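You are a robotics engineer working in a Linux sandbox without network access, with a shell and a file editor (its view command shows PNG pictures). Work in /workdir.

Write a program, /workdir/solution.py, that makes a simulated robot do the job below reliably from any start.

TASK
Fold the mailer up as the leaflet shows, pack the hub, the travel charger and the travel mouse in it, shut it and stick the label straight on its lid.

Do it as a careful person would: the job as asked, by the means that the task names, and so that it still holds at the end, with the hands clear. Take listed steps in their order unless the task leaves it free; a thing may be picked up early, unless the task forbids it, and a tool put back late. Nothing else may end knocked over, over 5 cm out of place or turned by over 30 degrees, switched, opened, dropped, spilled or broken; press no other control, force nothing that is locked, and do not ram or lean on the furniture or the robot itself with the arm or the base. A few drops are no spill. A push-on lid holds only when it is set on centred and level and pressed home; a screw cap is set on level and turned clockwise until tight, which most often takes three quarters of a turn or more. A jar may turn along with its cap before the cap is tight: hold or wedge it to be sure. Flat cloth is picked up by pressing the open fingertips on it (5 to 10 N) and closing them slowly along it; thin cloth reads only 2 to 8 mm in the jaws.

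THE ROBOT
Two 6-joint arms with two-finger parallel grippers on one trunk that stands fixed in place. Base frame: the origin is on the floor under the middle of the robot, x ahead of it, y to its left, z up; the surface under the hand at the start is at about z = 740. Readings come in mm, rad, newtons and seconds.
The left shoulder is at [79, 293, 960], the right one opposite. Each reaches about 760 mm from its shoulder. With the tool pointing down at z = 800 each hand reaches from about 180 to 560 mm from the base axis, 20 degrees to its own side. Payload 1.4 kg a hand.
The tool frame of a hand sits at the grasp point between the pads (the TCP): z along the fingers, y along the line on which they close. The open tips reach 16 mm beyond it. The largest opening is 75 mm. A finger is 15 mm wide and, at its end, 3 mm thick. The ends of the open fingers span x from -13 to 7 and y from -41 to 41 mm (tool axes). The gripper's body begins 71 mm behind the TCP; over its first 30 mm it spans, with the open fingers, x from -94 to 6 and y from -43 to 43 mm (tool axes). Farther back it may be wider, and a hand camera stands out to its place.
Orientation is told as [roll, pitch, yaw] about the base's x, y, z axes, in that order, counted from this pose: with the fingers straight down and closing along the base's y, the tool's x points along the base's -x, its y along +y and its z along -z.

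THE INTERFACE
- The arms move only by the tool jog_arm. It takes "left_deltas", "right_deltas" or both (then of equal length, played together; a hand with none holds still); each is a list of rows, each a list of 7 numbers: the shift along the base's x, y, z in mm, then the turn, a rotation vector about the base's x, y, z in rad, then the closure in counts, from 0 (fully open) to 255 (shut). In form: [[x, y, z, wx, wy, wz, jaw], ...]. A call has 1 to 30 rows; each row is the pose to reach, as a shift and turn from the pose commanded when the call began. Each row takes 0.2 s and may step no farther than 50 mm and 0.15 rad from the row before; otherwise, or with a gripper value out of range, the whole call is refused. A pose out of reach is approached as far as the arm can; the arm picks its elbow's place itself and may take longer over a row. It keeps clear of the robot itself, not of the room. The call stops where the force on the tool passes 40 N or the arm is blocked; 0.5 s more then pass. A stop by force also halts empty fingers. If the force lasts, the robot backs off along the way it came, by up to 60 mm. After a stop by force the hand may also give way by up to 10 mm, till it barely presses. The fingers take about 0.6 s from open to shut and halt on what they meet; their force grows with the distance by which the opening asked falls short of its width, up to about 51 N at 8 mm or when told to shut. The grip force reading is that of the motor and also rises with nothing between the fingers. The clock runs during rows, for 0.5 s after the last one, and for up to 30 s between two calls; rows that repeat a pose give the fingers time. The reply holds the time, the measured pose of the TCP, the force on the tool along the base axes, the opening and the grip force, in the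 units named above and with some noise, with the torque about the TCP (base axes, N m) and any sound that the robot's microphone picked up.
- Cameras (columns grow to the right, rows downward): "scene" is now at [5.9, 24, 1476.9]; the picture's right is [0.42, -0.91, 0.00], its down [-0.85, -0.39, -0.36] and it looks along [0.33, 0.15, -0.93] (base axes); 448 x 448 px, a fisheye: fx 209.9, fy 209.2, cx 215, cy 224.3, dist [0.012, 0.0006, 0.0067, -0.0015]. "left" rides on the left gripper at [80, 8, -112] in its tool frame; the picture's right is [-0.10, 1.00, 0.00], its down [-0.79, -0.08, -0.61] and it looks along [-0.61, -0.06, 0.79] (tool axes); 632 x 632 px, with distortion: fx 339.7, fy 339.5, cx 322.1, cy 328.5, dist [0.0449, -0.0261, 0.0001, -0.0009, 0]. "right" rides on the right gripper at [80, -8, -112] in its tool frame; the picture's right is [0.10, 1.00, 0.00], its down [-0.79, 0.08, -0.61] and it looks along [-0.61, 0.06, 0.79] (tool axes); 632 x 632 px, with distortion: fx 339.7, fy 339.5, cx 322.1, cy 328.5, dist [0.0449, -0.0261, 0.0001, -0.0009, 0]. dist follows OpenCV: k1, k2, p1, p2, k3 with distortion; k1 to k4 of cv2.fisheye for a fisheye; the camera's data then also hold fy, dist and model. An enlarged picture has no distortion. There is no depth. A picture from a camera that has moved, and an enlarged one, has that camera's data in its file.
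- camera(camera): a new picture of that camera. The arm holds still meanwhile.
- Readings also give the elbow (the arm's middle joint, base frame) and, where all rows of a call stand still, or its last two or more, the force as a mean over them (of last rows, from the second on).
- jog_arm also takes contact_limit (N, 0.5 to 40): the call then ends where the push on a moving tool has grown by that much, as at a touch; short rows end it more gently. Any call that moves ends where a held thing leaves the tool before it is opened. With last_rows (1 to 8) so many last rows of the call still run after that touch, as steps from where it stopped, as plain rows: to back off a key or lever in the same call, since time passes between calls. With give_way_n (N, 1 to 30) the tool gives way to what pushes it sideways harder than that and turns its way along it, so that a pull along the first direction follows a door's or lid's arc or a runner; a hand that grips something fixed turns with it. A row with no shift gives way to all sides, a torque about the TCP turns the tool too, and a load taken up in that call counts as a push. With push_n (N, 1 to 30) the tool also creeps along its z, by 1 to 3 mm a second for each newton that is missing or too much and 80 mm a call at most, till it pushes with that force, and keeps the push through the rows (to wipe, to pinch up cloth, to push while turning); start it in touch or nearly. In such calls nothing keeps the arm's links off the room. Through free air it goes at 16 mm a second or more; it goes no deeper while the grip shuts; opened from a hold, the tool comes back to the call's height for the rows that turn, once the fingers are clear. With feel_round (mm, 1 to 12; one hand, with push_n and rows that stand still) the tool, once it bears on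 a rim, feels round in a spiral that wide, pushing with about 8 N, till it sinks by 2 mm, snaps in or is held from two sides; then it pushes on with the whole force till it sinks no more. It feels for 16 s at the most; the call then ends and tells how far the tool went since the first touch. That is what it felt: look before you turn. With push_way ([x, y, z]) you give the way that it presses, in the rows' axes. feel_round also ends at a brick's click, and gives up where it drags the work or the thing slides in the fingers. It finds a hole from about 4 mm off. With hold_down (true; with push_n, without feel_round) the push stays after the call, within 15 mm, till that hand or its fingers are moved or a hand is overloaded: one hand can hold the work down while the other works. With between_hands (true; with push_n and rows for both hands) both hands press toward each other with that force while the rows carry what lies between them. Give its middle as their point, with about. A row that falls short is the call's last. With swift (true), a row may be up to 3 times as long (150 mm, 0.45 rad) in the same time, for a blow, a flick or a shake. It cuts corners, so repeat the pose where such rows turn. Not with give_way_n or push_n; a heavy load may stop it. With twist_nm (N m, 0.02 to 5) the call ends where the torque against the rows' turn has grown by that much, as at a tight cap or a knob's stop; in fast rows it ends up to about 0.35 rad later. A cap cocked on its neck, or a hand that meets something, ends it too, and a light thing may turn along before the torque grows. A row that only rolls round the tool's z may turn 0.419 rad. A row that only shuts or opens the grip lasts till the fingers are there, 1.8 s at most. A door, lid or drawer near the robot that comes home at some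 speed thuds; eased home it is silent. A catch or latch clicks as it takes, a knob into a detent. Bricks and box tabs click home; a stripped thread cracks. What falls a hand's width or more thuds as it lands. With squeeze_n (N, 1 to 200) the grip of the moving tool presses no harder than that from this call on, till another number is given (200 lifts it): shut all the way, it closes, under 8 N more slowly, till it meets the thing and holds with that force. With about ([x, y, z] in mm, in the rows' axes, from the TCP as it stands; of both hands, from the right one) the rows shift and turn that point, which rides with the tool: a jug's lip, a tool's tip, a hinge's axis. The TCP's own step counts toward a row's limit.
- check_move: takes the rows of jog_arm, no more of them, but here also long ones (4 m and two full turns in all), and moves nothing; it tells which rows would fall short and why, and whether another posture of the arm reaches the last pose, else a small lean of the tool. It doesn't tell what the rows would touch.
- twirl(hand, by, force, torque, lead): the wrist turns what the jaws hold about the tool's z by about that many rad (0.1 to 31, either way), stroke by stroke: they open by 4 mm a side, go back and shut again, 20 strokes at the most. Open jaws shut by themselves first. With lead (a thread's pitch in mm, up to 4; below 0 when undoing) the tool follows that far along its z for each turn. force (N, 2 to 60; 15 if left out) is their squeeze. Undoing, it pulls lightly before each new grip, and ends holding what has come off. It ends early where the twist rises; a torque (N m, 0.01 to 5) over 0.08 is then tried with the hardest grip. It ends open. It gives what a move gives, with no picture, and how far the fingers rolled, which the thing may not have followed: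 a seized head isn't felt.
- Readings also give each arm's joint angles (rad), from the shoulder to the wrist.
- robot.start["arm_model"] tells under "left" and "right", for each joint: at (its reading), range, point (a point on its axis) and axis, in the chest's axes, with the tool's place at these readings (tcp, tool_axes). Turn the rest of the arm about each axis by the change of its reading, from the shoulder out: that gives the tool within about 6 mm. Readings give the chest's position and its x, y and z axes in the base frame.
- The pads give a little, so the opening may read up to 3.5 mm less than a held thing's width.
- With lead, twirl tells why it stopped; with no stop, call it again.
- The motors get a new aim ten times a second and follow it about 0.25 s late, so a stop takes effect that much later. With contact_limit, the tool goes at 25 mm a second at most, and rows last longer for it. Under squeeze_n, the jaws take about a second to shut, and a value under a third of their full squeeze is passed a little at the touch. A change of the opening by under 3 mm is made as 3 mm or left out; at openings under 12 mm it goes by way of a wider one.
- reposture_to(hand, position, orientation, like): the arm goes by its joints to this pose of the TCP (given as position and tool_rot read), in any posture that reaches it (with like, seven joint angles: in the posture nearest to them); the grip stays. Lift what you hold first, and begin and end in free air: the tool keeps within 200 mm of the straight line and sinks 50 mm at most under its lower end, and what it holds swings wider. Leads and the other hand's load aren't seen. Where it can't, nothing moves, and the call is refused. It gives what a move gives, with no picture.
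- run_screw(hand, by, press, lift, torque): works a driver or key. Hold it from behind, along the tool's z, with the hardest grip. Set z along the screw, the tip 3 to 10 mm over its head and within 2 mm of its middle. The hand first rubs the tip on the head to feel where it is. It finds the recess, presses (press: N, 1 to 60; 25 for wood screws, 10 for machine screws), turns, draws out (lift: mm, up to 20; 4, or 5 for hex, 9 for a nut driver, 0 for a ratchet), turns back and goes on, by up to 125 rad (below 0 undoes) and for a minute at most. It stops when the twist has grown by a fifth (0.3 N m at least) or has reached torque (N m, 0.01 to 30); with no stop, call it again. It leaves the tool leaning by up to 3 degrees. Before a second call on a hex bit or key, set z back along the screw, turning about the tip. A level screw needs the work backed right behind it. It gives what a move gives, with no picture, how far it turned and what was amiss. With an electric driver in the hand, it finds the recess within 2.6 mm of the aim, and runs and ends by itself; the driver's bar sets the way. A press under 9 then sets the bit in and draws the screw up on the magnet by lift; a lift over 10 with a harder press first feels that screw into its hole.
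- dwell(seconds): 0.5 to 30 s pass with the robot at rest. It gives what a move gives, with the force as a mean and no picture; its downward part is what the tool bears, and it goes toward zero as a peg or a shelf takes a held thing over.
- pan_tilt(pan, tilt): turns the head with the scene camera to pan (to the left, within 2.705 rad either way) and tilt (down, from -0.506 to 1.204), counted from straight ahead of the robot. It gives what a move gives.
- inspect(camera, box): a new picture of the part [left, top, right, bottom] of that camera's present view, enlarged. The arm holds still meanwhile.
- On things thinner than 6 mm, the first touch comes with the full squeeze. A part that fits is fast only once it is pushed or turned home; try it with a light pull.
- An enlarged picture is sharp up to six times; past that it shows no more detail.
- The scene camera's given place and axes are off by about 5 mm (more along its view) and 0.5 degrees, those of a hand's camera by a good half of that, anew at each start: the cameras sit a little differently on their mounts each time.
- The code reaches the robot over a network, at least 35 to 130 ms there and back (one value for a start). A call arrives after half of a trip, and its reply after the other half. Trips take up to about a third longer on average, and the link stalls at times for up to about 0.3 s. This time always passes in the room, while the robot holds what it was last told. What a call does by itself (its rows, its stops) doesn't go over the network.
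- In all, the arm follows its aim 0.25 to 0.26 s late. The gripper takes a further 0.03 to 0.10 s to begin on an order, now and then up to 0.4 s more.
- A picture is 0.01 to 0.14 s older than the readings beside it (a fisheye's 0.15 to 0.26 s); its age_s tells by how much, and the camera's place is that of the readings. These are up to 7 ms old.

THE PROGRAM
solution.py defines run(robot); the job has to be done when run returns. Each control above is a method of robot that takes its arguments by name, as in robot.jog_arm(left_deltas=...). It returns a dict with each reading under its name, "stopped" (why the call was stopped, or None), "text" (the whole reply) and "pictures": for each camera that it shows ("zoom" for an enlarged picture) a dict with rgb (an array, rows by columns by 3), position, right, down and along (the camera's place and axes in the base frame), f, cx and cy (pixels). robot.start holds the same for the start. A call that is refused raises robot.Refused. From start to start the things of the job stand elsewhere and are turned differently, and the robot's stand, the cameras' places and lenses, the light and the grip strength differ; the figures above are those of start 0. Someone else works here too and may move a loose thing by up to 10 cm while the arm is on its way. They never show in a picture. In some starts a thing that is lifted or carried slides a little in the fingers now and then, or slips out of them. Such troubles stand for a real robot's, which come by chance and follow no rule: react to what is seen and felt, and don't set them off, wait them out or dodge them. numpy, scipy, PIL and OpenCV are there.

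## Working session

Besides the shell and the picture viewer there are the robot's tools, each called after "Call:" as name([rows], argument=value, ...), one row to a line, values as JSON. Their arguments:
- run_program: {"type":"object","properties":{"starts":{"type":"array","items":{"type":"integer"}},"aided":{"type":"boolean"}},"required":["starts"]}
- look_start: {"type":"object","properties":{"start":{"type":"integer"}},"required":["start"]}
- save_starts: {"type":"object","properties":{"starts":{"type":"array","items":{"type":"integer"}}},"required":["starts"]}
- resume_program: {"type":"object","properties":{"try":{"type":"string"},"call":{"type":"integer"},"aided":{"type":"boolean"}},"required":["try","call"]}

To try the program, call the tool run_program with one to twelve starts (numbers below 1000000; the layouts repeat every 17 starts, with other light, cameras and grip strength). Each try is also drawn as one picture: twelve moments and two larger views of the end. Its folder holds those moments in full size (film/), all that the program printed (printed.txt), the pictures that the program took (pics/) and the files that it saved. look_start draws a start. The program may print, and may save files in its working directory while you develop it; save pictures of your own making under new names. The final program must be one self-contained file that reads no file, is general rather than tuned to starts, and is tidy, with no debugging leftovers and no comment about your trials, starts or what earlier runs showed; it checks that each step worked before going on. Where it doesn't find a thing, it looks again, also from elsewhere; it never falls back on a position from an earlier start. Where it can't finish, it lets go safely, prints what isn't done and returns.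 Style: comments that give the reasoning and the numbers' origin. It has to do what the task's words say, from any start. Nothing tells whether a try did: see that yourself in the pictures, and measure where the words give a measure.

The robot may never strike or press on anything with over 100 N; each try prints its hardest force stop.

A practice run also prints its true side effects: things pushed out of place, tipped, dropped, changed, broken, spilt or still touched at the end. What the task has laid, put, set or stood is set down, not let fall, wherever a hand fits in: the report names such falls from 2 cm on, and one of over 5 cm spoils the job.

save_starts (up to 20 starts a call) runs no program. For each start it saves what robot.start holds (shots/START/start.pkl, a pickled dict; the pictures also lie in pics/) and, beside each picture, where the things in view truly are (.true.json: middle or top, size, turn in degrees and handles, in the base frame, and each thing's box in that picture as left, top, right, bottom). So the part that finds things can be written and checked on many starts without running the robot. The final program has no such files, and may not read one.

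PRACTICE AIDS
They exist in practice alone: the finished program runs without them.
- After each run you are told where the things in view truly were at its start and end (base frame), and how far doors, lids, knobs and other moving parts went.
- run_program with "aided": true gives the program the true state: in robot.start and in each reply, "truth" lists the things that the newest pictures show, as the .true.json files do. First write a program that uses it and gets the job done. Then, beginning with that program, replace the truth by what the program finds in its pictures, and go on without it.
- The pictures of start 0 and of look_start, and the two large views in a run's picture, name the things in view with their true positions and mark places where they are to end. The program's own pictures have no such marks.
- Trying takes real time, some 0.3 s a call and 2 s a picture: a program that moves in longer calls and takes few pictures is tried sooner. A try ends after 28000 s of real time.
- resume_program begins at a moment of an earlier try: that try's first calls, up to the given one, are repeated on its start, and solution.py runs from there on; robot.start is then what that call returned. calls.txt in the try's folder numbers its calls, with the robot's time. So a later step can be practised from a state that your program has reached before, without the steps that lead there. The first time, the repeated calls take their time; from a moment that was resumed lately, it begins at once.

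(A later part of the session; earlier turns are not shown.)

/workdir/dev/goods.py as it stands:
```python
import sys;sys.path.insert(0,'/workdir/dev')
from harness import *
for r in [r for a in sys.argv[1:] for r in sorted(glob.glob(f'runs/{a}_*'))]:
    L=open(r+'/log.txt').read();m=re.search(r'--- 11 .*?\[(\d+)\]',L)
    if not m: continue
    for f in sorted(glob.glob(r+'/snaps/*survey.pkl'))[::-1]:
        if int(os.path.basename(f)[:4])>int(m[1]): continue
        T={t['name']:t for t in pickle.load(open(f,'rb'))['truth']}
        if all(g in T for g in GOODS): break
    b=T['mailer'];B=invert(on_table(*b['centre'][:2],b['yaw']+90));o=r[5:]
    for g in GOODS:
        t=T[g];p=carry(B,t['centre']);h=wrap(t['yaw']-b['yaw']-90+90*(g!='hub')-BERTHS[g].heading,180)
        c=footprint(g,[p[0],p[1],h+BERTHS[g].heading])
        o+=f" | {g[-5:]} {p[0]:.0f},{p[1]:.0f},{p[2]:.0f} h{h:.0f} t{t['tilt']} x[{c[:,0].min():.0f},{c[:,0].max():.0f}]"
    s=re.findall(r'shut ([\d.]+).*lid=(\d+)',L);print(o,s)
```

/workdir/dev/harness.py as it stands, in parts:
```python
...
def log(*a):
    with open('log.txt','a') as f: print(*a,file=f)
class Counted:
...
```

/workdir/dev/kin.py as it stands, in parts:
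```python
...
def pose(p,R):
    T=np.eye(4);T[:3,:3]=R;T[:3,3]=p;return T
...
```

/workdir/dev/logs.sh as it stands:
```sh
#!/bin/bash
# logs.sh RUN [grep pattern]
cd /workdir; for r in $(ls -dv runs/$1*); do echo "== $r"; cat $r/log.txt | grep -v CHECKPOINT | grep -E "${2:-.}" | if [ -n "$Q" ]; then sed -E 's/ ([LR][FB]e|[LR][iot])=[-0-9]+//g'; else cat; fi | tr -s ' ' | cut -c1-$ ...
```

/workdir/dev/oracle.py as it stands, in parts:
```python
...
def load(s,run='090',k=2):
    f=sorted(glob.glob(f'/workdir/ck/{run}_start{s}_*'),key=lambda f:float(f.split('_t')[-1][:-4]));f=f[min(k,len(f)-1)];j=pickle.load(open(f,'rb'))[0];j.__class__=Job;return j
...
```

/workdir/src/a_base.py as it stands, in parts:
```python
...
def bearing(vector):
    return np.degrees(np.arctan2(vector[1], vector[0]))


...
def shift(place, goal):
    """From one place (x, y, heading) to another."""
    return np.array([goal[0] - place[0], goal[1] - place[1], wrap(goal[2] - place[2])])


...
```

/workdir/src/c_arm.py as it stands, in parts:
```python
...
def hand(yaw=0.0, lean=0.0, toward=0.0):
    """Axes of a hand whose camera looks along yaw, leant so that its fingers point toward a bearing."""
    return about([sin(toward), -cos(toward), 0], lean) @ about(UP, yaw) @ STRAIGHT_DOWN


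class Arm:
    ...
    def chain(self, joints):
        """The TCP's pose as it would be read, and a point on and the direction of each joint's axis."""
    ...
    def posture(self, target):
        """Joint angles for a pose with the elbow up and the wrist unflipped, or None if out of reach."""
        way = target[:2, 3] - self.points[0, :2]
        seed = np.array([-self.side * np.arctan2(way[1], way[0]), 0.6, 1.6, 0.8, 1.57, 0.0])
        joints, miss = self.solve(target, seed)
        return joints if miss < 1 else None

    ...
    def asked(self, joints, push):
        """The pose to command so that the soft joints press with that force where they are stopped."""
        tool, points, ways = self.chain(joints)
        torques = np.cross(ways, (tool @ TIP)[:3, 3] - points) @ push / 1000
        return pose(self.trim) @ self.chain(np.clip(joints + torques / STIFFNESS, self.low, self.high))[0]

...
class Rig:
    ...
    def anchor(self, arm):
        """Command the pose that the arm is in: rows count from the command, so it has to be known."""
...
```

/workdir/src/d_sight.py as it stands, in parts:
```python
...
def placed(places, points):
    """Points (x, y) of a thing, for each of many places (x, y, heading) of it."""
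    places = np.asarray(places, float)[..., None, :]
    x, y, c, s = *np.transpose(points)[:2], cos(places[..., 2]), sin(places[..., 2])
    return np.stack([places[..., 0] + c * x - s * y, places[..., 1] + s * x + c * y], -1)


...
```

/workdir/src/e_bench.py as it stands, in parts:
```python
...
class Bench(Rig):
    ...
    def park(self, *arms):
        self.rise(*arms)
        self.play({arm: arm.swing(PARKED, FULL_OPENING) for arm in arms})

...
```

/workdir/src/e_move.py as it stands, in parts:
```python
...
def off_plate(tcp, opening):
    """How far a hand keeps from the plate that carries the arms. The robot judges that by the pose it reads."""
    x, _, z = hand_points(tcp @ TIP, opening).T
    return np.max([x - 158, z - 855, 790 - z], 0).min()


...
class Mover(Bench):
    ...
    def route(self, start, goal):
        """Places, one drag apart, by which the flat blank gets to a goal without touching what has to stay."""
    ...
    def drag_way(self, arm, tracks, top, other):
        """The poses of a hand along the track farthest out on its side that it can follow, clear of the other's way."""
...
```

```bash
cd /workdir && cat src/b_card.py; python dev/goods.py 098 090 2>&1 | tail -22; cat dev/aid.py | head -30
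```

```text
# ---------------------------------------------------------------- the mailer
# Its frame lies on the table under the middle of its floor: x toward the lid, y to the left, z up.
# The measures are those of the blank, taken from pictures of it straightened to the table's plane.

CARD = 2.8                          # thickness; the creases turn about its middle
FLOOR_X, FLOOR_Y = 56.5, 103.2      # from the middle to the creases of the walls
WALL = 57.0                         # from a wall's crease to its top
LID = 110.0                         # from its crease to that of the tuck flap
EAR_Y, WING_Y = 100.0, 92.0         # creases of the ears and of the lid's wings
TUCK_Y = 87.3                       # end of the tuck flap
RIM = 7.0                           # the strip between the outer and the inner leaf of a double side wall
SIDE_END = 222.2                    # end of the inner leaf

# The left half of the blank's outline, from the tuck flap round to the thumb notch.
OUTLINE = np.array([
    (273.9, 0), (273.9, 67), (271, 77), (263.5, 84.4), (253.5, 87.3), (224, 87.3), (223, 92), (217, 92),
    (200, 140), (163, 140), (145.8, 130.3), (130.1, 118.4), (119.8, 105.3), (115.5, 92), (113.5, 92),
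    (113, 100), (111.6, 101), (109.8, 127), (95.8, 152.3), (63, 152.3), (58.2, 149), (58.1, 160),
    (54.2, 160), (51.1, 222.2), (-51.1, 222.2), (-54.2, 160), (-58.1, 160), (-58.2, 149), (-63, 152.3),
    (-95.8, 152.3), (-109.8, 127), (-111.6, 101), (-113.4, 100), (-113.4, 11), (-105.5, 8), (-102, 0)])
OUTLINE = np.r_[OUTLINE, OUTLINE[-2:0:-1] * [1, -1]]


def rectangle(x0, x1, y0, y1):
    return [(x0, y0), (x1, y0), (x1, y1), (x0, y1)]


def list_panels():
    """{panel: (the panel it hangs on, a point of its crease, the way it lies from there, its corners)}."""
    top, lid, rim = FLOOR_X + WALL, FLOOR_X + WALL + LID, FLOOR_Y + WALL
    tuck = [(273.9, 67), (271, 77), (263.5, 84.4), (253.5, 87.3), (lid, 87.3)]
    panels = {
        "floor": (None, (FLOOR_X, 0), (-1, 0), rectangle(-FLOOR_X, FLOOR_X, -FLOOR_Y, FLOOR_Y)),
        "front": ("floor", (-FLOOR_X, 0), (-1, 0), rectangle(-top, -FLOOR_X, -EAR_Y, EAR_Y)),
        "back": ("floor", (FLOOR_X, 0), (1, 0), rectangle(FLOOR_X, top, -EAR_Y, EAR_Y)),
        "lid": ("back", (top, 0), (1, 0), rectangle(top, lid, -WING_Y, WING_Y)),
        "tuck": ("lid", (lid, 0), (1, 0), [(x, -y) for x, y in tuck[::-1]] + tuck)}
    ear = np.array([(58.2, EAR_Y), (111.6, EAR_Y), (109.8, 127), (95.8, 152.3), (63, 152.3), (58.2, 149)])
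    wing = [(115.5, WING_Y), (217, WING_Y), (200, 140), (163, 140), (145.8, 130.3), (130.1, 118.4), (119.8, 105.3)]
    inner = [(-54, rim + RIM), (54, rim + RIM), (51.1, SIDE_END), (-51.1, SIDE_END)]
    for side in SIDES:
        for name, parent, y, corners in [
                ("front ear", "front", EAR_Y, ear[::-1] * [-1, 1]),
                ("back ear", "back", EAR_Y, ear),
                ("wing", "lid", WING_Y, wing),
                ("outer", "floor", FLOOR_Y, rectangle(-58.1, 58.1, FLOOR_Y, rim)),
                ("rim", ("outer", side), rim, rectangle(-54.2, 54.2, rim, rim + RIM)),
                ("inner", ("rim", side), rim + RIM, inner)]:
            panels[name, side] = (parent, (0, side * y), (0, side), np.array(corners)[::side] * [1, side])
    return {name: (parent, np.r_[point, CARD / 2], np.r_[way, 0], np.array(corners, float))
            for name, (parent, point, way, corners) in panels.items()}


PANELS = list_panels()


def panel_frames(box, folds):
    """For each panel the pose that takes its points in the flat blank to where the folds put them."""
    frames = {None: box}
    for name, (parent, point, way, _) in PANELS.items():
        bend = about([way[1], -way[0], 0], folds.get(name, 0.0))
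        frames[name] = frames[parent] @ pose(point - bend @ point, bend)
    del frames[None]
    return frames


def edge_points(corners, spacing, shortest=10.0):
    """Points along the edges of an anticlockwise polygon, and the outward normal at each."""
    points, normals = [], []
    for a, b in zip(corners, np.roll(corners, -1, 0)):
        length, way = np.linalg.norm(b - a), unit(b - a)
        if length >= shortest:
            for t in np.linspace(2.5, length - 2.5, max(2, int(length / spacing))):
                points.append([*(a + way * t), 0])
                normals.append([way[1], -way[0], 0])
    return np.array(points), np.array(normals)

098_start68 | hub 32,-39,11 h0 t0 x[15,49] | arger -17,-43,14 h0 t0 x[-49,15] | mouse 7,45,15 h-2 t0 x[-42,55] [('90.00', '88')]
098_start69 | hub 31,-42,11 h0 t0 x[14,48] | arger -19,-44,14 h0 t0 x[-51,13] | mouse 2,46,15 h0 t0 x[-46,49] [('90.00', '88')]
098_start70 | hub 31,-38,11 h0 t0 x[14,48] | arger -18,-45,14 h0 t0 x[-50,14] | mouse 7,45,15 h1 t0 x[-41,55] [('90.00', '88')]
098_start71 | hub 31,-42,11 h0 t0 x[14,48] | arger -19,-45,14 h0 t0 x[-51,13] | mouse 3,44,15 h-1 t0 x[-44,51] [('90.00', '88')]
098_start73 | hub 32,-42,11 h0 t0 x[15,49] | arger -18,-46,14 h0 t0 x[-50,14] | mouse 5,44,15 h-1 t0 x[-43,53] [('90.00', '88')]
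098_start74 | hub 33,-41,11 h0 t0 x[16,50] | arger -16,-47,14 h1 t0 x[-49,16] | mouse 7,44,15 h0 t0 x[-41,54] [('90.00', '88')]
098_start75 | hub 32,-42,11 h0 t0 x[15,49] | arger -18,-46,14 h0 t0 x[-50,14] | mouse 8,44,15 h0 t0 x[-40,55] [('90.00', '88')]
098_start76 | hub 34,-40,11 h0 t0 x[17,51] | arger -15,-42,14 h0 t0 x[-47,17] | mouse 2,44,15 h-1 t0 x[-46,50] [('90.00', '88')]
098_start80 | hub 30,-42,11 h0 t0 x[13,47] | arger -19,-45,14 h-1 t0 x[-51,14] | mouse 6,46,15 h-2 t0 x[-43,54] [('90.00', '88')]
090_start55 | hub 30,-41,11 h0 t0 x[13,47] | arger -19,-44,14 h0 t0 x[-51,13] | mouse 6,46,15 h-3 t0 x[-43,55] [('90.00', '88')]
090_start59 | hub 33,-40,11 h0 t0 x[16,50] | arger -16,-43,14 h0 t0 x[-48,16] | mouse 3,44,15 h-1 t0 x[-45,51] [('90.00', '88')]
090_start60 | hub 32,-41,11 h0 t0 x[15,49] | arger -18,-45,14 h0 t0 x[-50,14] | mouse 6,43,15 h0 t0 x[-42,54] [('90.00', '88')]
090_start61 | hub 34,-42,11 h0 t0 x[17,51] | arger -15,-44,14 h0 t0 x[-47,17] | mouse -0,45,15 h-1 t0 x[-48,48] [('90.00', '88')]
090_start64 | hub 31,-41,11 h0 t0 x[14,48] | arger -18,-46,14 h0 t0 x[-50,14] | mouse 1,46,15 h-1 t0 x[-47,49] [('90.00', '88')]
090_start65 | hub 30,-42,11 h0 t0 x[13,47] | arger -19,-44,14 h0 t0 x[-51,13] | mouse 7,44,15 h-2 t0 x[-41,55] [('90.00', '88')]
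090_start66 | hub 32,-42,11 h0 t0 x[15,49] | arger -18,-46,14 h1 t0 x[-51,14] | mouse 5,43,15 h-2 t0 x[-43,54] [('90.00', '88')]
090_start67 | hub 31,-41,11 h0 t0 x[14,48] | arger -18,-45,14 h0 t0 x[-50,14] | mouse 6,44,15 h-4 t0 x[-43,55] [('90.00', '88')]
from harness import *
import harness
```

```bash
cd /workdir && Q=1 dev/logs.sh 102_start110 . | sed -n '/--- 12/,$p' | cut -c1-260 | head -70; Q=1 dev/logs.sh 102_start106 . | tail -32 | cut -c1-260
```

```text
--- 12 the label [541] t=900.4
[543] survey [358. -8. -3.8] err[ 1.6 0.6 -0.1] 0.97 | box 360,-8,741 h-4 B~91 F~89 Rw=91
[544] label [ 5.3 -46. 0. ] 0.09 true [ 55.1 -386.1 74. ] 13.0
[553] seek label (0.65,[ 387.1 -397.5 9.6]) err[ 0.8 -0. 0.3]
[558] note (-1,0,55,15.00) [355. -10. 15.]
 # 563 left hand out of reach, approached as far as the arm can: row 1 (row 1: the arm would meet the other arm; short by 11.0 mm and 0.035 rad)
 # 563 right hand out of reach, approached as far as the arm can: row 1 (row 1: the arm would meet the other arm; short by 7.0 mm and 0.017 rad)
 # 566 left hand out of reach, approached as far as the arm can: row 1 (row 1: the arm would meet the other arm; short by 23.0 mm and 0.035 rad)
 # 566 right hand out of reach, approached as far as the arm can: row 1 (row 1: the arm would meet the other arm; short by 12.0 mm and 0.035 rad)
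 # 569 left hand out of reach, approached as far as the arm can: row 1 (row 1: the arm would meet the other arm; short by 21.0 mm and 0.035 rad)
 # 569 right hand out of reach, approached as far as the arm can: row 1 (row 1: the arm would meet the other arm; short by 19.0 mm and 0.052 rad)
 # 569 stopped in row 1 (left hand): the arm was blocked (hand on something outside); the commanded pose is now the measured one
[575] survey [357. -8. -3.8] err[ 0.6 0.6 -0.1] 0.97 | box 360,-8,741 h-4 B~91 F~89 Rw=91
[576] survey [357.5 -9. -3.8] err[ 1.1 -0.4 -0.1] 0.96 | box 360,-8,741 h-4 B~91 F~89 Rw=91
[577] survey [358. -8. -3.8] err[ 1.6 0.6 -0.1] 0.97 | box 360,-8,741 h-4 B~91 F~89 Rw=91
 # 582 left hand out of reach, approached as far as the arm can: row 1 (row 1: the arm would meet the other arm; short by 11.0 mm and 0.017 rad)
 # 582 right hand out of reach, approached as far as the arm can: row 1 (row 1: the arm would meet the other arm; short by 7.0 mm and 0.017 rad)
 # 585 left hand out of reach, approached as far as the arm can: row 1 (row 1: the arm would meet the other arm; short by 13.0 mm and 0.017 rad)
 # 585 right hand out of reach, approached as far as the arm can: row 1 (row 1: the arm would meet the other arm; short by 13.0 mm and 0.035 rad)
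 # 585 stopped in row 1 (left hand): the arm was blocked (hand on something outside); the commanded pose is now the measured one
[591] survey [357. -8.5 -3.8] err[ 1.6 0.1 -0.1] 0.97 | box 359,-8,741 h-4 B~91 F~89 Rw=91
[592] survey [357.5 -9. -3.8] err[ 2.1 -0.4 -0.1] 0.96 | box 359,-8,741 h-4 B~91 F~89 Rw=91
[593] survey [358. -8. -3.8] err[ 2.6 0.6 -0.1] 0.97 | box 359,-8,741 h-4 B~91 F~89 Rw=91
 # 599 left hand out of reach, approached as far as the arm can: row 1 (row 1: the arm would meet the other arm; short by 9.0 mm and 0.017 rad)
 # 599 right hand out of reach, approached as far as the arm can: row 1 (row 1: the arm would meet the other arm; short by 7.0 mm and 0.017 rad)
 # 602 left hand out of reach, approached as far as the arm can: row 1 (row 1: the arm would meet the other arm; short by 12.0 mm and 0.017 rad)
 # 602 right hand out of reach, approached as far as the arm can: row 1 (row 1: the arm would meet the other arm; short by 13.0 mm and 0.035 rad)
 # 602 stopped in row 1 (left hand): the arm was blocked (hand on something outside); the commanded pose is now the measured one
[608] survey [357. -8.5 -3.8] err[ 1.6 0.1 -0.1] 0.97 | box 359,-8,741 h-4 B~91 F~89 Rw=90
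[609] survey [357.5 -9. -3.8] err[ 2.1 -0.4 -0.1] 0.96 | box 359,-8,741 h-4 B~91 F~89 Rw=90
[610] survey [358. -8. -3.8] err[ 2.6 0.6 -0.1] 0.97 | box 359,-8,741 h-4 B~91 F~89 Rw=90
 # 616 left hand out of reach, approached as far as the arm can: row 1 (row 1: the arm would meet the other arm; short by 13.0 mm and 0.035 rad)
 # 616 right hand out of reach, approached as far as the arm can: row 1 (row 1: the arm would meet the other arm; short by 6.0 mm and 0.017 rad)
 # 618 left hand out of reach, approached as far as the arm can: row 1 (row 1: the arm would meet the other arm; short by 12.0 mm and 0.017 rad)
 # 618 right hand out of reach, approached as far as the arm can: row 1 (row 1: the arm would meet the other arm; short by 11.0 mm and 0.035 rad)
 # 621 left hand out of reach, approached as far as the arm can: row 1 (row 1: the arm would meet the other arm; short by 18.0 mm and 0.035 rad)
 # 621 right hand out of reach, approached as far as the arm can: row 1 (row 1: the arm would meet the other arm; short by 18.0 mm and 0.035 rad)
 # 621 stopped in row 1 (left hand): the arm was blocked (hand on something outside); the commanded pose is now the measured one
[627] survey [357. -8.5 -3.8] err[ 1.6 0.1 -0.1] 0.97 | box 359,-8,741 h-4 B~91 F~89 Rw=90
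[628] survey [357.5 -9. -3.8] err[ 2.1 -0.4 -0.1] 0.96 | box 359,-8,741 h-4 B~91 F~89 Rw=90
[629] survey [358. -8. -3.8] err[ 2.6 0.6 -0.1] 0.97 | box 359,-8,741 h-4 B~91 F~89 Rw=90
[633] sight label 0.45 [-1. 0.9 0.3] err[-0.2 0.9 0.6]
[639] pinched: box 359,-8,741 h-4 B~91 F~89 Lw=95 lid=88 tuck=92 | r off [ 0.6 0.4 -0.5] F [-2 0 2] g0.4
[640] peeled: box 359,-8,741 h-4 B~91 F~89 Lw=95 lid=88 tuck=92 | r off [ 1.4 -0.7 -0.8] F [ 0 -1 1] g0.4
[643] trouble a place is out of reach: box 359,-8,741 h-4 B~91 F~89 Lw=95 lid=88 tuck=92 | l off [-0.3 3.1 -2.2] F [0 0 1] g74.8 | r off [ 1.4 -0.7 -0.8] F [ 0 -1 1] g0.4
[649] survey [358. -8. -3.8] err[ 2.6 0.6 -0.1] 0.97 lid:90 | box 359,-8,741 h-4 B~91 F~89 Rw=90
[651] survey [358. -8. -3.8] err[ 2.6 0.6 -0.1] 0.97 | box 359,-8,741 h-4 B~91 F~89 Rw=90
[652] label [ 0.2 -44.2 0. ] 0.07 true [ -70.7 -466.1 193. ] 50.0
[696] trouble the label can't be found: box 359,-8,741 h-4 B~91 F~89 Rw=90 | l off [ 0.6 2.8 -1. ] F [0 0 0] g74.8 | r off [ 0.4 -0. 0.8] F [-2 2 -2] g74.7
[700] survey [358. -8. -3.8] err[ 2.6 0.6 -0.1] 0.97 lid:90 | box 359,-8,741 h-4 B~91 F~89 Rw=90
[702] survey [358. -8. -3.8] err[ 2.6 0.6 -0.1] 0.97 | box 359,-8,741 h-4 B~91 F~89 Rw=90
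[703] label [ 4.7 -44.2 0. ] 0.07 true [ -73. -475.3 195. ] 82.0
[730] seek label (0.23,[465.5 546.8 88.8]) err[165.2 934.7 32.5]
EXC Stuck('the label is out of reach') [('sol', 5), ('har', 147), ('e_m', 123), ('h_l', 165), ('h_l', 149)]
[733] exc: box 359,-8,741 h-4 B~91 F~89 Rw=90
[733] exc: box 359,-8,741 h-4 B~91 F~89 Rw=90 | l off [-0.4 0.2 -1.4] F [-1 0 0] g74.8 | r off [ 1. 0.5 -0.8] F [0 0 0] g74.7
[array([-103.4, 356.5, 251.5]), array([ -51.8, -346.8, 251.3])]
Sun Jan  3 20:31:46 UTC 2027
[163] seek hub (0.53,[462.9 428. 58.1]) err[-1.3 -1.5 0.3]
--- 2 opening the blank [166] t=209.9
[179] dragged [393.4 1.7 -9.7] [290.5 -10. 0. ]
[193] dragged [288.3 -6.3 -0.9] [290.5 -10. 0. ]
[201] tipped: box 283,-8,751 h-2 TILT 15 B~15 F~-15 | r off [-0.2 -1.1 1.8] F [0 0 3] g0.0
[202] under: box 283,-8,750 h-2 TILT 15 B~14 F~-14 | l off [-2. 1.2 -0.4] F [-3 1 1] g74.8
[209] prised: box 284,-8,741 h-2 B=37 F~-0 lid=11 | l off [ 2.1 6.5 -6.2] F [ 4 1 -2] g74.8
[210] survey [285.3 -7.3 -1.5] err[0.4 0.7 0.7] 0.99 back:28 | box 284,-8,741 h-2 B=37 F~-0 lid=11
[215] survey [284.3 -8.3 -2.1] err[-0.6 -0.3 0.1] 0.99 floor:8 back:24 | box 284,-8,742 h-2 B~15 F~-0
--- 3 the front and back walls [216] t=286.0
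[230] survey [359.5 1. -5.8] err[-2.4 0.2 0.4] 0.99 floor:5 back:18 | box 361,1,742 h-6 F~-0
[230] dragged [359.5 1. -5.8] [355. 0. -5.]
[236] under: box 362,1,755 h-6 TILT 13 B=13 F~13 | l off [-0.3 -0.3 1.7] F [0 0 1] g68.8
[238] gripped: box 390,-2,791 h-6 TILT 61 B=61 F=5 | l off [-3.9 3.5 -3.3] F [ 0 -2 2] g2.6
[241] over: box 360,1,741 h-6 B~0 F=137 | l off [-2.7 2.5 -3.7] F [-5 2 8] g25.0
[242] over: box 360,1,741 h-6 B~0 F=141 | l off [-0.8 2.8 -3. ] F [-5 0 17] g25.2
[243] over: box 360,1,741 h-6 B~0 F=143 | l off [-0.3 2.6 -1.8] F [-2 -3 27] g25.2
[245] free: box 361,1,748 h-6 TILT 7 B=7 F=90 | l off [-0.6 1.8 -1.7] F [ 2 -1 0] g74.8
[248] cranked: box 391,-1,792 h-6 TILT 62 B=62 F=90 | l off [-7. 1.9 -0.6] F [-5 2 0] g74.8
[250] gripped: box 367,1,768 h-6 TILT 27 B=27 F=77 | l off [1.1 1.8 0. ] F [-3 2 0] g2.6
[257] lid up: box 358,4,742 h-6 B=27 F=85 | l off [-0.2 3.1 -3.8] F [ 1 0 -2] g29.6
[261] back over: box 358,4,741 h-6 B~138 F~85 lid=19 tuck=1 | l off [ 4.6 1.7 -0.5] F [ 2 -1 1] g0.0
[264] trouble the left hand can't reach [513. 123. 907.]: box 358,4,741 h-6 B~138 F~85 lid=19 tuck=1 | l off [ 4.6 1.7 -0.5] F [ 2 -1 1] g0.0 | r off [-6.4 -1.9 -1.7] F [ 0 -4 28] g0.0
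[271] survey [360.5 3.5 -6.4] err[ 1.6 0.7 -0.2] 0.98 back:-11 | box 358,3,741 h-6 F~85
[279] back over: box 358,3,742 h-6 B~138 F~85 lid=20 tuck=1 | l off [ 4.4 1.6 -2.5] F [ 2 -1 1] g0.0
[282] trouble the left hand can't reach [516. 124. 907.]: box 358,3,742 h-6 B~138 F~85 lid=20 tuck=1 | l off [ 4.4 1.6 -2.5] F [ 2 -1 1] g0.0 | r off [-6. -2.3 -3.6] F [ 0 -5 30] g0.0
[289] survey [360. 2.5 -6.4] err[ 1.1 0.7 -0.2] 0.98 back:-12 | box 358,2,742 h-6 F~85
EXC Stuck("the left hand can't reach [556. 48. 873.]") [('sol', 5), ('har', 147), ('e_m', 123), ('i_j', 82), ('f_f', 204), ('f_f', 187), ('f_f', 54), ('c_a', 243), ('c_a', 150)]
[298] exc: box 358,2,742 h-6 B=81 F~85
[298] exc: box 358,2,742 h-6 B=81 F~85 | l off [-4.7 3.4 -2.7] F [-1 0 -1] g0.0 | r off [-4.8 -1.7 -1.8] F [ 1 -3 27] g0.0
[array([237.7, 70.7, 19.7]), array([ 5.2, -196.8, 1. ])]
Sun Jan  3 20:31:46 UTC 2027
```

```bash
cd /workdir && cat dev/oracle.py dev/maps.py; sed -n '555,572p' runs/102_start110/calls.txt | cut -c1-200; grep -h "note (" runs/0[89]*/log.txt runs/10*/log.txt | grep -E "note \(-?1,-?[0-9]+,[0-9]+,15" | wc -l; for r in runs/09[08]* runs/102*; do echo -n "$r "; grep -hE "note \(-?1,-?[0-9]+,[0-9]+,15" $r/log.txt | head -1; echo; done | grep note
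```

```text
import sys;sys.path.insert(0,'/workdir/dev')
from harness import *
import harness
harness.trace=lambda *a:None
def load(s,run='090',k=2):
    f=sorted(glob.glob(f'/workdir/ck/{run}_start{s}_*'),key=lambda f:float(f.split('_t')[-1][:-4]));f=f[min(k,len(f)-1)];j=pickle.load(open(f,'rb'))[0];j.__class__=Job;return j
def margins(me,j,step,place,shifts=(0,8,16,24,32)):
    c,p,m=j.rehearse(step,place)
    if m is None: return 'noreach'
    S=[{s:(j.arms[s].asked(*mo[s][:2]),mo[s][2]) for s in SIDES} for mo in m]
    idx=[i for i,st in enumerate(S) if apart(st[1][0],st[-1][0])[0]<260];res={}
    for sh in shifts[::-1]:
        bad=[]
        for k in range(0,len(idx),25):
            ii=[0]+idx[k:k+25]
            rows={a.name+'_deltas':[a.row(pose([0,-s*sh/2*(n>0),0])@S[i][s][0],S[i][s][1]) for n,i in enumerate(ii)] for s,a in me.arms.items()}
            t=me.robot.check_move(**rows)['text']
            for x in re.findall(r"row ([\d, ]+)\(.*other arm",t): bad+=[ii[int(r)-1] for r in x.split(',')]
        idx=sorted(set(bad)-{0})
        for i in idx: res[i]=sh
    o=[];last=None
    for i in sorted(res):
        if last is not None and i-last<=2: o[-1].append((res[i],i))
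        else: o.append([(res[i],i)])
        last=i
    return f'c{c:.0f} n{len(m)} '+' '.join(f'{g[0][1]}-{g[-1][1]}:{min(g)[0]}@{min(g)[1]}' for g in o)
from model import *
def job(s,run='*',n='*'):
    f=sorted(glob.glob(f'/workdir/ck/{run}_start{s}_{n}_*.pkl'),key=os.path.getmtime)[-1];return pickle.load(open(f,'rb'))[0]
def px(p): return np.int32(np.c_[cells(p)[::-1]])
def mapim(j,extra=(),needed=None):
    im=np.dstack([230-j.heights*2]*3).astype('u1').copy();im[MAP_X<j.edge]=(150,120,120)
    if needed is not None: im[...,0][needed>0]//=2
    cv2.fillPoly(im,[px(placed(j.place,OUTLINE))],(90,150,200))
    for n,p in j.things.items(): cv2.fillPoly(im,[px(footprint(n,p))],(200,80,0) if n!='label' else (255,255,255))
    for p in extra: cv2.polylines(im,[px(p)],True,(0,0,200))
    return im[::-1,::-1].copy()
if __name__=='__main__':
    sheet([cv2.resize(mapim(job(s,sys.argv[1])),None,fx=1.3,fy=1.3) for s in sys.argv[2:]],3)
555 910.5 s check_move
556 910.5 s check_move
557 910.5 s check_move
558 910.6 s check_move
559 913.4 s jog_arm
560 914.9 s jog_arm
561 915.9 s jog_arm
562 917.6 s jog_arm
563 918.4 s jog_arm
564 919.2 s reposture_to
565 919.9 s reposture_to
566 920.7 s jog_arm
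567 921.5 s reposture_to
568 922.2 s reposture_to
569 922.9 s jog_arm
570 923.6 s reposture_to
571 924.4 s reposture_to
572 925.6 s jog_arm
23
runs/098_start68 [531] note (1,0,55,15.00) [359.5  -9.5   1.4]
runs/098_start69 [492] note (1,0,55,15.00) [359.5   2.    1.2]
runs/098_start70 [550] note (-1,0,55,15.00) [375.  30.  15.]
runs/098_start71 [525] note (1,0,55,15.00) [359.   22.5  11. ]
runs/098_start73 [561] note (1,0,55,15.00) [359.5 -10.    1.2]
runs/098_start74 [513] note (1,0,55,15.00) [360.  -9.   6.]
runs/098_start75 [494] note (1,0,55,15.00) [360.5  -8.    1. ]
runs/098_start76 [492] note (-1,0,55,15.00) [355. -10.  15.]
runs/098_start80 [517] note (1,0,55,15.00) [360.5  -8.5   0.8]
runs/102_start102 [521] note (1,0,55,15.00) [351.5 -10.5   1. ]
runs/102_start103 [679] note (1,0,55,15.00) [358.5 -10.5   0.2]
runs/102_start104 [608] note (-1,0,55,15.00) [375.  30.  15.]
runs/102_start105 [532] note (1,0,55,15.00) [361.5  -8.5   1.4]
runs/102_start109 [491] note (1,0,55,15.00) [359.5 -10.5   1.2]
runs/102_start110 [558] note (-1,0,55,15.00) [355. -10.  15.]
runs/102_start111 [545] note (1,0,55,15.00) [361.5 -11.    0.8]
runs/102_start114 [623] note (1,0,55,15.00) [360.5 -12.   -0.8]
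runs/102_start115 [591] note (1,0,55,15.00) [360.5   3.    0.8]
runs/102_start116 [539] note (1,0,55,15.00) [358. -28.  -0.]
```

```bash
cd /workdir && cat > solution.py <<'EOF'
import sys;sys.path.insert(0,'/workdir/dev')
from oracle import *
def run(robot):
    me=Job(Counted(robot,0))
    for a in me.arms.values(): me.anchor(a)
    me.park(*me.arms.values())
    j=load(110,'102',11)
    for place in ([358,-8,-6],[355,-10,17],[375,30,17]):
      for y in (75,88):
        o=[]
        for twist,lean,out in [(-35,0,0),(-50,0,0),(-70,0,0),(-100,0,0),(0,0,0),(30,0,0),(65,0,0),(-35,0,10),(-35,0,20),(-70,0,15)]:
            T={}
            for s,a in j.arms.items():
                p=placed(place,np.array([[0,s*y]]))[0];b=bearing(p-a.points[0,:2])
                t=pose([*p,TABLE_Z+LID_Z],hand(b-s*twist,out,b));q=a.posture(t)
                T[s]=None if q is None else a.asked(q,-8*UP)
            if any(v is None for v in T.values()): o.append(f'{twist},{out}:none');continue
            sh=list(range(-60,100,8))
            rows={a.name+'_deltas':[a.row(pose([0,-s*x/2,0])@T[s],0) for x in sh] for s,a in me.arms.items()}
            t=me.robot.check_move(**rows)['text']
            m=re.search(r"row ([\d, ]+)\(.*other arm",t)
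            o.append(f"{twist},{out}:{sh[int(m[1].split(',')[0])-1] if m else 99}")
        print(place,y,*o)
EOF
```

```text
(no output)
```

Call:
run_program(starts=[110])

```text
start 110: the program ran to its end; ended at 7 s after 63 calls; force stops 0; side effects: none; picture: runs/103_start110/film.png
truly, at the start (base frame, mm): mailer middle [412.0, -159.0, 741.0], turned 19.0 degrees; hub middle [399.0, 338.0, 748.0], turned -67.0 degrees; mailer inside top [410.0, -156.0, 743.0], turned 19.0 degrees; travel charger middle [299.0, -445.0, 751.0], turned -27.0 degrees; travel mouse middle [463.0, 470.0, 752.0], turned 97.0 degrees; label middle [388.0, -397.0, 815.0], turned -81.0 degrees; mailer tuck flap middle [330.0, 75.0, 741.0], turned to -0.0 degrees (shut 90.0, open 0.0); mailer lid middle [356.0, 0.0, 741.0], turned to -0.0 degrees (shut 90.0, open 0.0); mailer left back ear middle [266.0, -121.0, 741.0], turned to 0.0 degrees (shut 90.0, open 0.0); mailer left outer wall middle [287.0, -203.0, 741.0], turned to -0.0 degrees (shut 90.0, open 0.0); mailer left wall top middle [257.0, -213.0, 741.0], turned to 0.0 degrees (shut 90.0, open 0.0); mailer left lid wing middle [249.0, -36.0, 741.0], turned to 0.0 degrees (shut 90.0, open 0.0); mailer right lid wing middle [463.0, 38.0, 741.0], turned to 0.0 degrees (shut 90.0, open 0.0); mailer left inner wall middle [227.0, -223.0, 741.0], turned to 0.0 degrees (shut 90.0, open 0.0); mailer back wall middle [384.0, -79.0, 741.0], turned to -0.0 degrees (shut 90.0, open 0.0); mailer left front ear middle [321.0, -279.0, 741.0], turned to -0.0 degrees (shut 90.0, open 0.0)
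truly, at the end (base frame, mm): mailer middle [412.0, -159.0, 741.0], turned 19.0 degrees; hub middle [399.0, 338.0, 748.0], turned -67.0 degrees; mailer inside top [410.0, -156.0, 743.0], turned 19.0 degrees; travel charger middle [299.0, -445.0, 751.0], turned -27.0 degrees; travel mouse middle [463.0, 470.0, 752.0], turned 97.0 degrees; label middle [388.0, -397.0, 815.0], turned -81.0 degrees; orange clip caddy middle [290.0, 350.0, 759.0], turned -84.0 degrees; label feeder middle [425.0, -391.0, 777.0], turned -81.0 degrees; mailer left front ear middle [321.0, -279.0, 741.0], turned to -0.0 degrees (shut 90.0, open 0.0); mailer left inner wall middle [227.0, -223.0, 741.0], turned to 0.0 degrees (shut 90.0, open 0.0); mailer left wall top middle [257.0, -213.0, 741.0], turned to 0.0 degrees (shut 90.0, open 0.0); mailer left outer wall middle [287.0, -203.0, 741.0], turned to -0.0 degrees (shut 90.0, open 0.0); mailer front wall middle [439.0, -239.0, 741.0], turned to 0.0 degrees (shut 90.0, open 0.0); mailer left back ear middle [266.0, -121.0, 741.0], turned to 0.0 degrees (shut 90.0, open 0.0)
truly, parts that move: mailer tuck flap turns from 90 (shut) to 0 (open) degrees: -0 at the start, -0 to -0 on the way, -0 at the end; mailer lid turns from 90 (shut) to 0 (open) degrees: -0 at the start, -0 to -0 on the way, -0 at the end; mailer left back ear turns from 90 (shut) to 0 (open) degrees: 0 at the start, 0 to 0 on the way, 0 at the end; mailer left outer wall turns from 90 (shut) to 0 (open) degrees: -0 at the start, -0 to -0 on the way, -0 at the end; mailer left wall top turns from 90 (shut) to 0 (open) degrees: 0 at the start, 0 to 0 on the way, 0 at the end; mailer left lid wing turns from 90 (shut) to 0 (open) degrees: 0 at the start, 0 to 0 on the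 way, 0 at the end; mailer right lid wing turns from 90 (shut) to 0 (open) degrees: 0 at the start, 0 to 0 on the way, 0 at the end; mailer left inner wall turns from 90 (shut) to 0 (open) degrees: 0 at the start, 0 to 0 on the way, 0 at the end
[358, -8, -6] 75 -35,0:99 -50,0:28 -70,0:99 -100,0:99 0,0:99 30,0:-60 65,0:-60 -35,10:44 -35,20:84 -70,15:99
[358, -8, -6] 88 -35,0:99 -50,0:99 -70,0:99 -100,0:99 0,0:99 30,0:99 65,0:99 -35,10:99 -35,20:99 -70,15:99
[355, -10, 17] 75 -35,0:99 -50,0:36 -70,0:99 -100,0:99 0,0:99 30,0:-60 65,0:-60 -35,10:52 -35,20:99 -70,15:99
[355, -10, 17] 88 -35,0:99 -50,0:99 -70,0:99 -100,0:99 0,0:99 30,0:99 65,0:99 -35,10:99 -35,20:99 -70,15:99
[375, 30, 17] 75 -35,0:99 -50,0:99 -70,0:99 -100,0:99 0,0:99 30,0:99 65,0:-60 -35,10:52 -35,20:92 -70,15:99
[375, 30, 17] 88 -35,0:99 -50,0:99 -70,0:99 -100,0:99 0,0:99 30,0:99 65,0:99 -35,10:84 -35,20:99 -70,15:99
```

```bash
cd /workdir && cat > solution.py <<'EOF'
import sys;sys.path.insert(0,'/workdir/dev')
from oracle import *
def run(robot):
    me=Job(Counted(robot,0))
    for a in me.arms.values(): me.anchor(a)
    me.park(*me.arms.values())
    j=load(110,'102',11)
    for place in ([358,-8,-6],[355,-10,17],[375,30,17]):
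      for y in (75,88):
        o=[]
        for twist,lean,out in [(-35,0,0),(-50,0,0),(-70,0,0),(-100,0,0),(0,0,0),(30,0,0),(65,0,0),(-35,0,10),(-35,0,20),(-70,0,15)]:
            T={}
            for s,a in j.arms.items():
                p=placed(place,np.array([[0,s*y]]))[0];b=bearing(p-a.points[0,:2])
                t=pose([*p,TABLE_Z+LID_Z],hand(b-s*twist,out,b));q=a.posture(t)
                T[s]=None if q is None else a.asked(q,-8*UP)
            if any(v is None for v in T.values()): o.append(f'{twist},{out}:none');continue
            sh=[-200]+list(range(-60,100,8))
            rows={a.name+'_deltas':[a.row(pose([0,-s*x/2,0])@T[s],0) for x in sh] for s,a in me.arms.items()}
            t=me.robot.check_move(**rows)['text']
            log(place,y,twist,out,t)
            m=re.search(r"row ([\d, ]+)\(",t)
            o.append(f"{twist},{out}:{sh[int(m[1].split(',')[0])-1] if m else 99}")
        print(place,y,*o)
EOF
```

```text
(no output)
```

Call:
run_program(starts=[110], aided=true)

```text
start 110: the program ran to its end; ended at 7 s after 63 calls; force stops 0; side effects: none; picture: runs/104_start110/film.png
truly, at the start (base frame, mm): mailer middle [412.0, -159.0, 741.0], turned 19.0 degrees; hub middle [399.0, 338.0, 748.0], turned -67.0 degrees; mailer inside top [410.0, -156.0, 743.0], turned 19.0 degrees; travel charger middle [299.0, -445.0, 751.0], turned -27.0 degrees; travel mouse middle [463.0, 470.0, 752.0], turned 97.0 degrees; label middle [388.0, -397.0, 815.0], turned -81.0 degrees; mailer tuck flap middle [330.0, 75.0, 741.0], turned to -0.0 degrees (shut 90.0, open 0.0); mailer lid middle [356.0, 0.0, 741.0], turned to -0.0 degrees (shut 90.0, open 0.0); mailer left back ear middle [266.0, -121.0, 741.0],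 turned to 0.0 degrees (shut 90.0, open 0.0); mailer left outer wall middle [287.0, -203.0, 741.0], turned to -0.0 degrees (shut 90.0, open 0.0); mailer left wall top middle [257.0, -213.0, 741.0], turned to 0.0 degrees (shut 90.0, open 0.0); mailer left lid wing middle [249.0, -36.0, 741.0], turned to 0.0 degrees (shut 90.0, open 0.0); mailer right lid wing middle [463.0, 38.0, 741.0], turned to 0.0 degrees (shut 90.0, open 0.0); mailer left inner wall middle [227.0, -223.0, 741.0], turned to 0.0 degrees (shut 90.0, open 0.0); mailer back wall middle [384.0, -79.0, 741.0], turned to -0.0 degrees (shut 90.0, open 0.0); mailer left front ear middle [321.0, -279.0, 741.0], turned to -0.0 degrees (shut 90.0, open 0.0)
truly, at the end (base frame, mm): mailer middle [412.0, -159.0, 741.0], turned 19.0 degrees; hub middle [399.0, 338.0, 748.0], turned -67.0 degrees; mailer inside top [410.0, -156.0, 743.0], turned 19.0 degrees; travel charger middle [299.0, -445.0, 751.0], turned -27.0 degrees; travel mouse middle [463.0, 470.0, 752.0], turned 97.0 degrees; label middle [388.0, -397.0, 815.0], turned -81.0 degrees; orange clip caddy middle [290.0, 350.0, 759.0], turned -84.0 degrees; label feeder middle [425.0, -391.0, 777.0], turned -81.0 degrees; mailer left front ear middle [321.0, -279.0, 741.0], turned to -0.0 degrees (shut 90.0, open 0.0); mailer left inner wall middle [227.0, -223.0, 741.0], turned to 0.0 degrees (shut 90.0, open 0.0); mailer left wall top middle [257.0, -213.0, 741.0], turned to 0.0 degrees (shut 90.0, open 0.0); mailer left outer wall middle [287.0, -203.0, 741.0], turned to -0.0 degrees (shut 90.0, open 0.0); mailer front wall middle [439.0, -239.0, 741.0], turned to 0.0 degrees (shut 90.0, open 0.0); mailer left back ear middle [266.0, -121.0, 741.0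], turned to 0.0 degrees (shut 90.0, open 0.0)
truly, parts that move: mailer tuck flap turns from 90 (shut) to 0 (open) degrees: -0 at the start, -0 to -0 on the way, -0 at the end; mailer lid turns from 90 (shut) to 0 (open) degrees: -0 at the start, -0 to -0 on the way, -0 at the end; mailer left back ear turns from 90 (shut) to 0 (open) degrees: 0 at the start, 0 to 0 on the way, 0 at the end; mailer left outer wall turns from 90 (shut) to 0 (open) degrees: -0 at the start, -0 to -0 on the way, -0 at the end; mailer left wall top turns from 90 (shut) to 0 (open) degrees: 0 at the start, 0 to 0 on the way, 0 at the end; mailer left lid wing turns from 90 (shut) to 0 (open) degrees: 0 at the start, 0 to 0 on the way, 0 at the end; mailer right lid wing turns from 90 (shut) to 0 (open) degrees: 0 at the start, 0 to 0 on the way, 0 at the end; mailer left inner wall turns from 90 (shut) to 0 (open) degrees: 0 at the start, 0 to 0 on the way, 0 at the end
[358, -8, -6] 75 -35,0:4 -50,0:28 -70,0:99 -100,0:84 0,0:99 30,0:99 65,0:-60 -35,10:44 -35,20:84 -70,15:99
[358, -8, -6] 88 -35,0:99 -50,0:99 -70,0:99 -100,0:99 0,0:99 30,0:99 65,0:99 -35,10:99 -35,20:99 -70,15:99
[355, -10, 17] 75 -35,0:99 -50,0:36 -70,0:99 -100,0:99 0,0:99 30,0:-60 65,0:-60 -35,10:52 -35,20:99 -70,15:99
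[355, -10, 17] 88 -35,0:52 -50,0:99 -70,0:99 -100,0:99 0,0:99 30,0:-28 65,0:99 -35,10:99 -35,20:99 -70,15:99
[375, 30, 17] 75 -35,0:99 -50,0:99 -70,0:99 -100,0:99 0,0:99 30,0:-52 65,0:99 -35,10:99 -35,20:92 -70,15:99
[375, 30, 17] 88 -35,0:99 -50,0:99 -70,0:99 -100,0:99 0,0:99 30,0:99 65,0:99 -35,10:99 -35,20:99 -70,15:99
```

```bash
cd /workdir && head -24 runs/104_start110/log.txt | cut -c1-330
```

```text
[358, -8, -6] 75 -35 0 left hand would fall short: row 10 (row 10: the arm would meet the other arm; short by 3.0 mm and 0.0 rad; another posture of the arm reaches the last pose)
[358, -8, -6] 75 -50 0 left hand would fall short: row 13 (row 13: the arm would meet the other arm; short by 4.0 mm and 0.0 rad; another posture of the arm reaches the last pose)
[358, -8, -6] 75 -70 0 every row is in reach
[358, -8, -6] 75 -100 0 left hand would fall short: row 20 (row 20: the arm would meet the other arm; short by 3.0 mm and 0.0 rad; another posture of the arm reaches the last pose)
[358, -8, -6] 75 0 0 every row is in reach
[358, -8, -6] 75 30 0 every row is in reach
[358, -8, -6] 75 65 0 left hand would fall short: row 2, 3 (row 2: the arm would meet the other arm; short by 16.0 mm and 0.0 rad; another posture of the arm reaches the last pose)
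right hand would fall short: row 2, 3 (row 2: the arm would meet the other arm; short by 10.0 mm and 0.0 rad; another posture of the arm reaches the last pose)
[358, -8, -6] 75 -35 10 left hand would fall short: row 15 (row 15: the arm would meet the other arm; short by 4.0 mm and 0.0 rad; another posture of the arm reaches the last pose)
[358, -8, -6] 75 -35 20 left hand would fall short: row 20 (row 20: the arm would meet the other arm; short by 4.0 mm and 0.0 rad; another posture of the arm reaches the last pose)
[358, -8, -6] 75 -70 15 every row is in reach
[358, -8, -6] 88 -35 0 every row is in reach
[358, -8, -6] 88 -50 0 every row is in reach
[358, -8, -6] 88 -70 0 every row is in reach
[358, -8, -6] 88 -100 0 every row is in reach
[358, -8, -6] 88 0 0 every row is in reach
[358, -8, -6] 88 30 0 every row is in reach
[358, -8, -6] 88 65 0 every row is in reach
[358, -8, -6] 88 -35 10 every row is in reach
[358, -8, -6] 88 -35 20 every row is in reach
[358, -8, -6] 88 -70 15 every row is in reach
[355, -10, 17] 75 -35 0 every row is in reach
[355, -10, 17] 75 -50 0 left hand would fall short: row 14 (row 14: the arm would meet the other arm; short by 3.0 mm and 0.0 rad; another posture of the arm reaches the last pose)
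[355, -10, 17] 75 -70 0 every row is in reach
```

```bash
cd /workdir && for r in runs/090* runs/098* runs/102*; do awk -v r=$r '/^--- /{st=$2} /other arm/{c[st]++} /passed its limit/{f[st]++} /trouble/{t[st]++} END{o="";for(k in c) o=o" clash@"k":"c[k]; for(k in f) o=o" force@"k":"f[k]; for(k in t) o=o" trouble@"k":"t[k]; if(o!="") print r,o}' $r/log.txt; done; grep -h "trouble" runs/090*/log.txt runs/098*/log.txt runs/102*/log.txt | cut -d: -f1 | sed -E 's/^\[[0-9]+\] //' | sort | uniq -c; Q=1 dev/logs.sh 102_start115 . | sed -n '/--- 2/,/--- 3/p' | cut -c1-300
```

```text
runs/090_start55  trouble@12:2
runs/090_start56  clash@3:1 trouble@4:2
runs/090_start59  clash@3:22 trouble@3:1 trouble@12:2
runs/090_start60  clash@12:27 trouble@12:2
runs/090_start63  trouble@2:2
runs/090_start64  clash@12:11
runs/090_start65  clash@12:22 trouble@12:2
runs/090_start66  trouble@12:2
runs/090_start67  trouble@12:2
runs/098_start72  trouble@4:2
runs/098_start76  trouble@12:1
runs/102_start106  trouble@3:2
runs/102_start108  trouble@5:2
runs/102_start110  clash@12:20 trouble@12:2
runs/102_start114  trouble@12:1
runs/102_start115  force@2:2
      7 trouble a move ended early (out of reach)
      1 trouble a move ended early (stopped in row 2 (left hand)
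      1 trouble a place is out of reach
      2 trouble the blank doesn't slide to its place
      1 trouble the label can't be found
      1 trouble the label hasn't come off its feeder
      2 trouble the label is out of reach
      1 trouble the label isn't on the lid
      3 trouble the label isn't straight on the lid
      1 trouble the label isn't where it was
      1 trouble the left hand can't reach [408. -27. 782.]
      1 trouble the left hand can't reach [513. 123. 907.]
      1 trouble the left hand can't reach [516. 124. 907.]
      1 trouble the mailer isn't to be seen as it should be
      3 trouble the side wall's tabs didn't click
--- 2 opening the blank [200] t=200.0
 # 208 stopped in row 2 (right hand): the force on the tool passed its limit at 62 N (the readings are from after the stop); the commanded pose is now the measured one
 # 211 stopped in row 2 (right hand): the force on the tool passed its limit at 50 N (the readings are from after the stop); the commanded pose is now the measured one
[217] dragged [318.5 -5.1 9.2] [291.5 -10. 0. ]
[231] dragged [291. -11.1 0.5] [291.5 -10. 0. ]
[239] tipped: box 284,-6,750 h0 TILT 14 B~14 F~-14 | r off [-1.7 1. 1.3] F [2 1 1] g0.0
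[240] under: box 284,-6,750 h0 TILT 14 B~14 F~-14 | l off [-2.2 0.2 1.2] F [-3 1 0] g74.8
[246] prised: box 286,-6,741 h-1 B=38 F~-0 lid=11 | l off [ 3.6 3.7 -6.5] F [ 2 1 -2] g74.8
[247] survey [292. -12.6 0.5] err[ 3.6 -0. 1.6] 0.99 back:24 | box 286,-6,741 h-1 B=38 F~-0 lid=11
[252] survey [288.5 -12.1 -1.1] err[-2.9 0.5 -0. ] 0.99 floor:18 back:18 | box 289,-6,757 h-1 TILT 16 B~-1 F~16
--- 3 the front and back walls [253] t=283.0
```

```bash
cd /workdir && sed -n '200,218p' runs/102_start115/calls.txt | tr '\n' ';'; cat > dev/t64.py <<'EOF'
from oracle import *
j=load(115,'102',1);print(j.place,j.edge,j.things,j.stations.opening)
places=j.route(j.place,j.stations.opening);print(places)
goal=places[0];points=DRAG_POINTS
tracks = placed(np.linspace(j.place, j.place + shift(j.place, goal), 6), points)
tracks += (tracks - tracks.mean(0)) * (0.17 + 2 / (np.linalg.norm(tracks[5] - tracks[0], axis=1)[:, None] + 1))
way=[]
for arm in j.arms.values():
    way=j.drag_way(arm,tracks.swapaxes(0,1),CARD,way)
    for w in (way[0],way[5]):
        q=arm.posture(w);print(arm.name,w[:3,3],w[:3,2]*10,q*57.3,off_plate(arm.chain(q)[0],0))
print(j.arms[RIGHT].low*57.3,j.arms[RIGHT].high*57.3)
EOF
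cd dev && python t64.py
```

```text
200 200.0 s dwell;201 205.1 s jog_arm;202 206.5 s jog_arm;203 207.4 s jog_arm;204 209.2 s jog_arm;205 213.8 s jog_arm;206 214.8 s jog_arm;207 215.8 s jog_arm;208 216.9 s jog_arm;209 217.7 s reposture_to;210 218.5 s reposture_to;211 219.7 s jog_arm;212 220.5 s reposture_to;213 221.2 s reposture_to;214 222.4 s jog_arm;215 223.4 s jog_arm;216 226.3 s jog_arm;217 226.4 s inspect;218 229.0 s jog_arm;[430.5  66.3  22. ] 253.0 {'label': array([ 589.5, -214.5,  -33.9]), 'travel mouse': array([488. , 345. , -30.5]), 'travel charger': array([ 489.9, -349. ,   33.4]), 'hub': array([569.8, 387. , -29.6])} [291.5 -10.    0. ]
[array([291.5, -10. ,  -0. ])]
left [395.5 255.8 742.8] [  0.   0. -10.] [ 11.6  34.1 113.6  27.6  89.7 -33.4] 135.8474544533828
left [315.1 167.6 742.8] [  0.   0. -10.] [ 31.3  27.2 125.5  22.4  89.5 -13.7] 54.16626714184443
right [545.7 -84.8 742.8] [ 4.4  1.8 -8.8] [ 32.3  50.1  89.7   9.6  98.2 -59. ] 243.06185749569715
right [ 303.  -203.7  742.8] [ 4.4  1.8 -8.8] [ 39.3  12.1 162.  -23.7 101.5 -52.8] 37.09293603583069
[-146.9  -86.9    3.1  -86.9    3.1 -116.9] [171.9 116.9 173.9  86.9 176.9 116.9]
```

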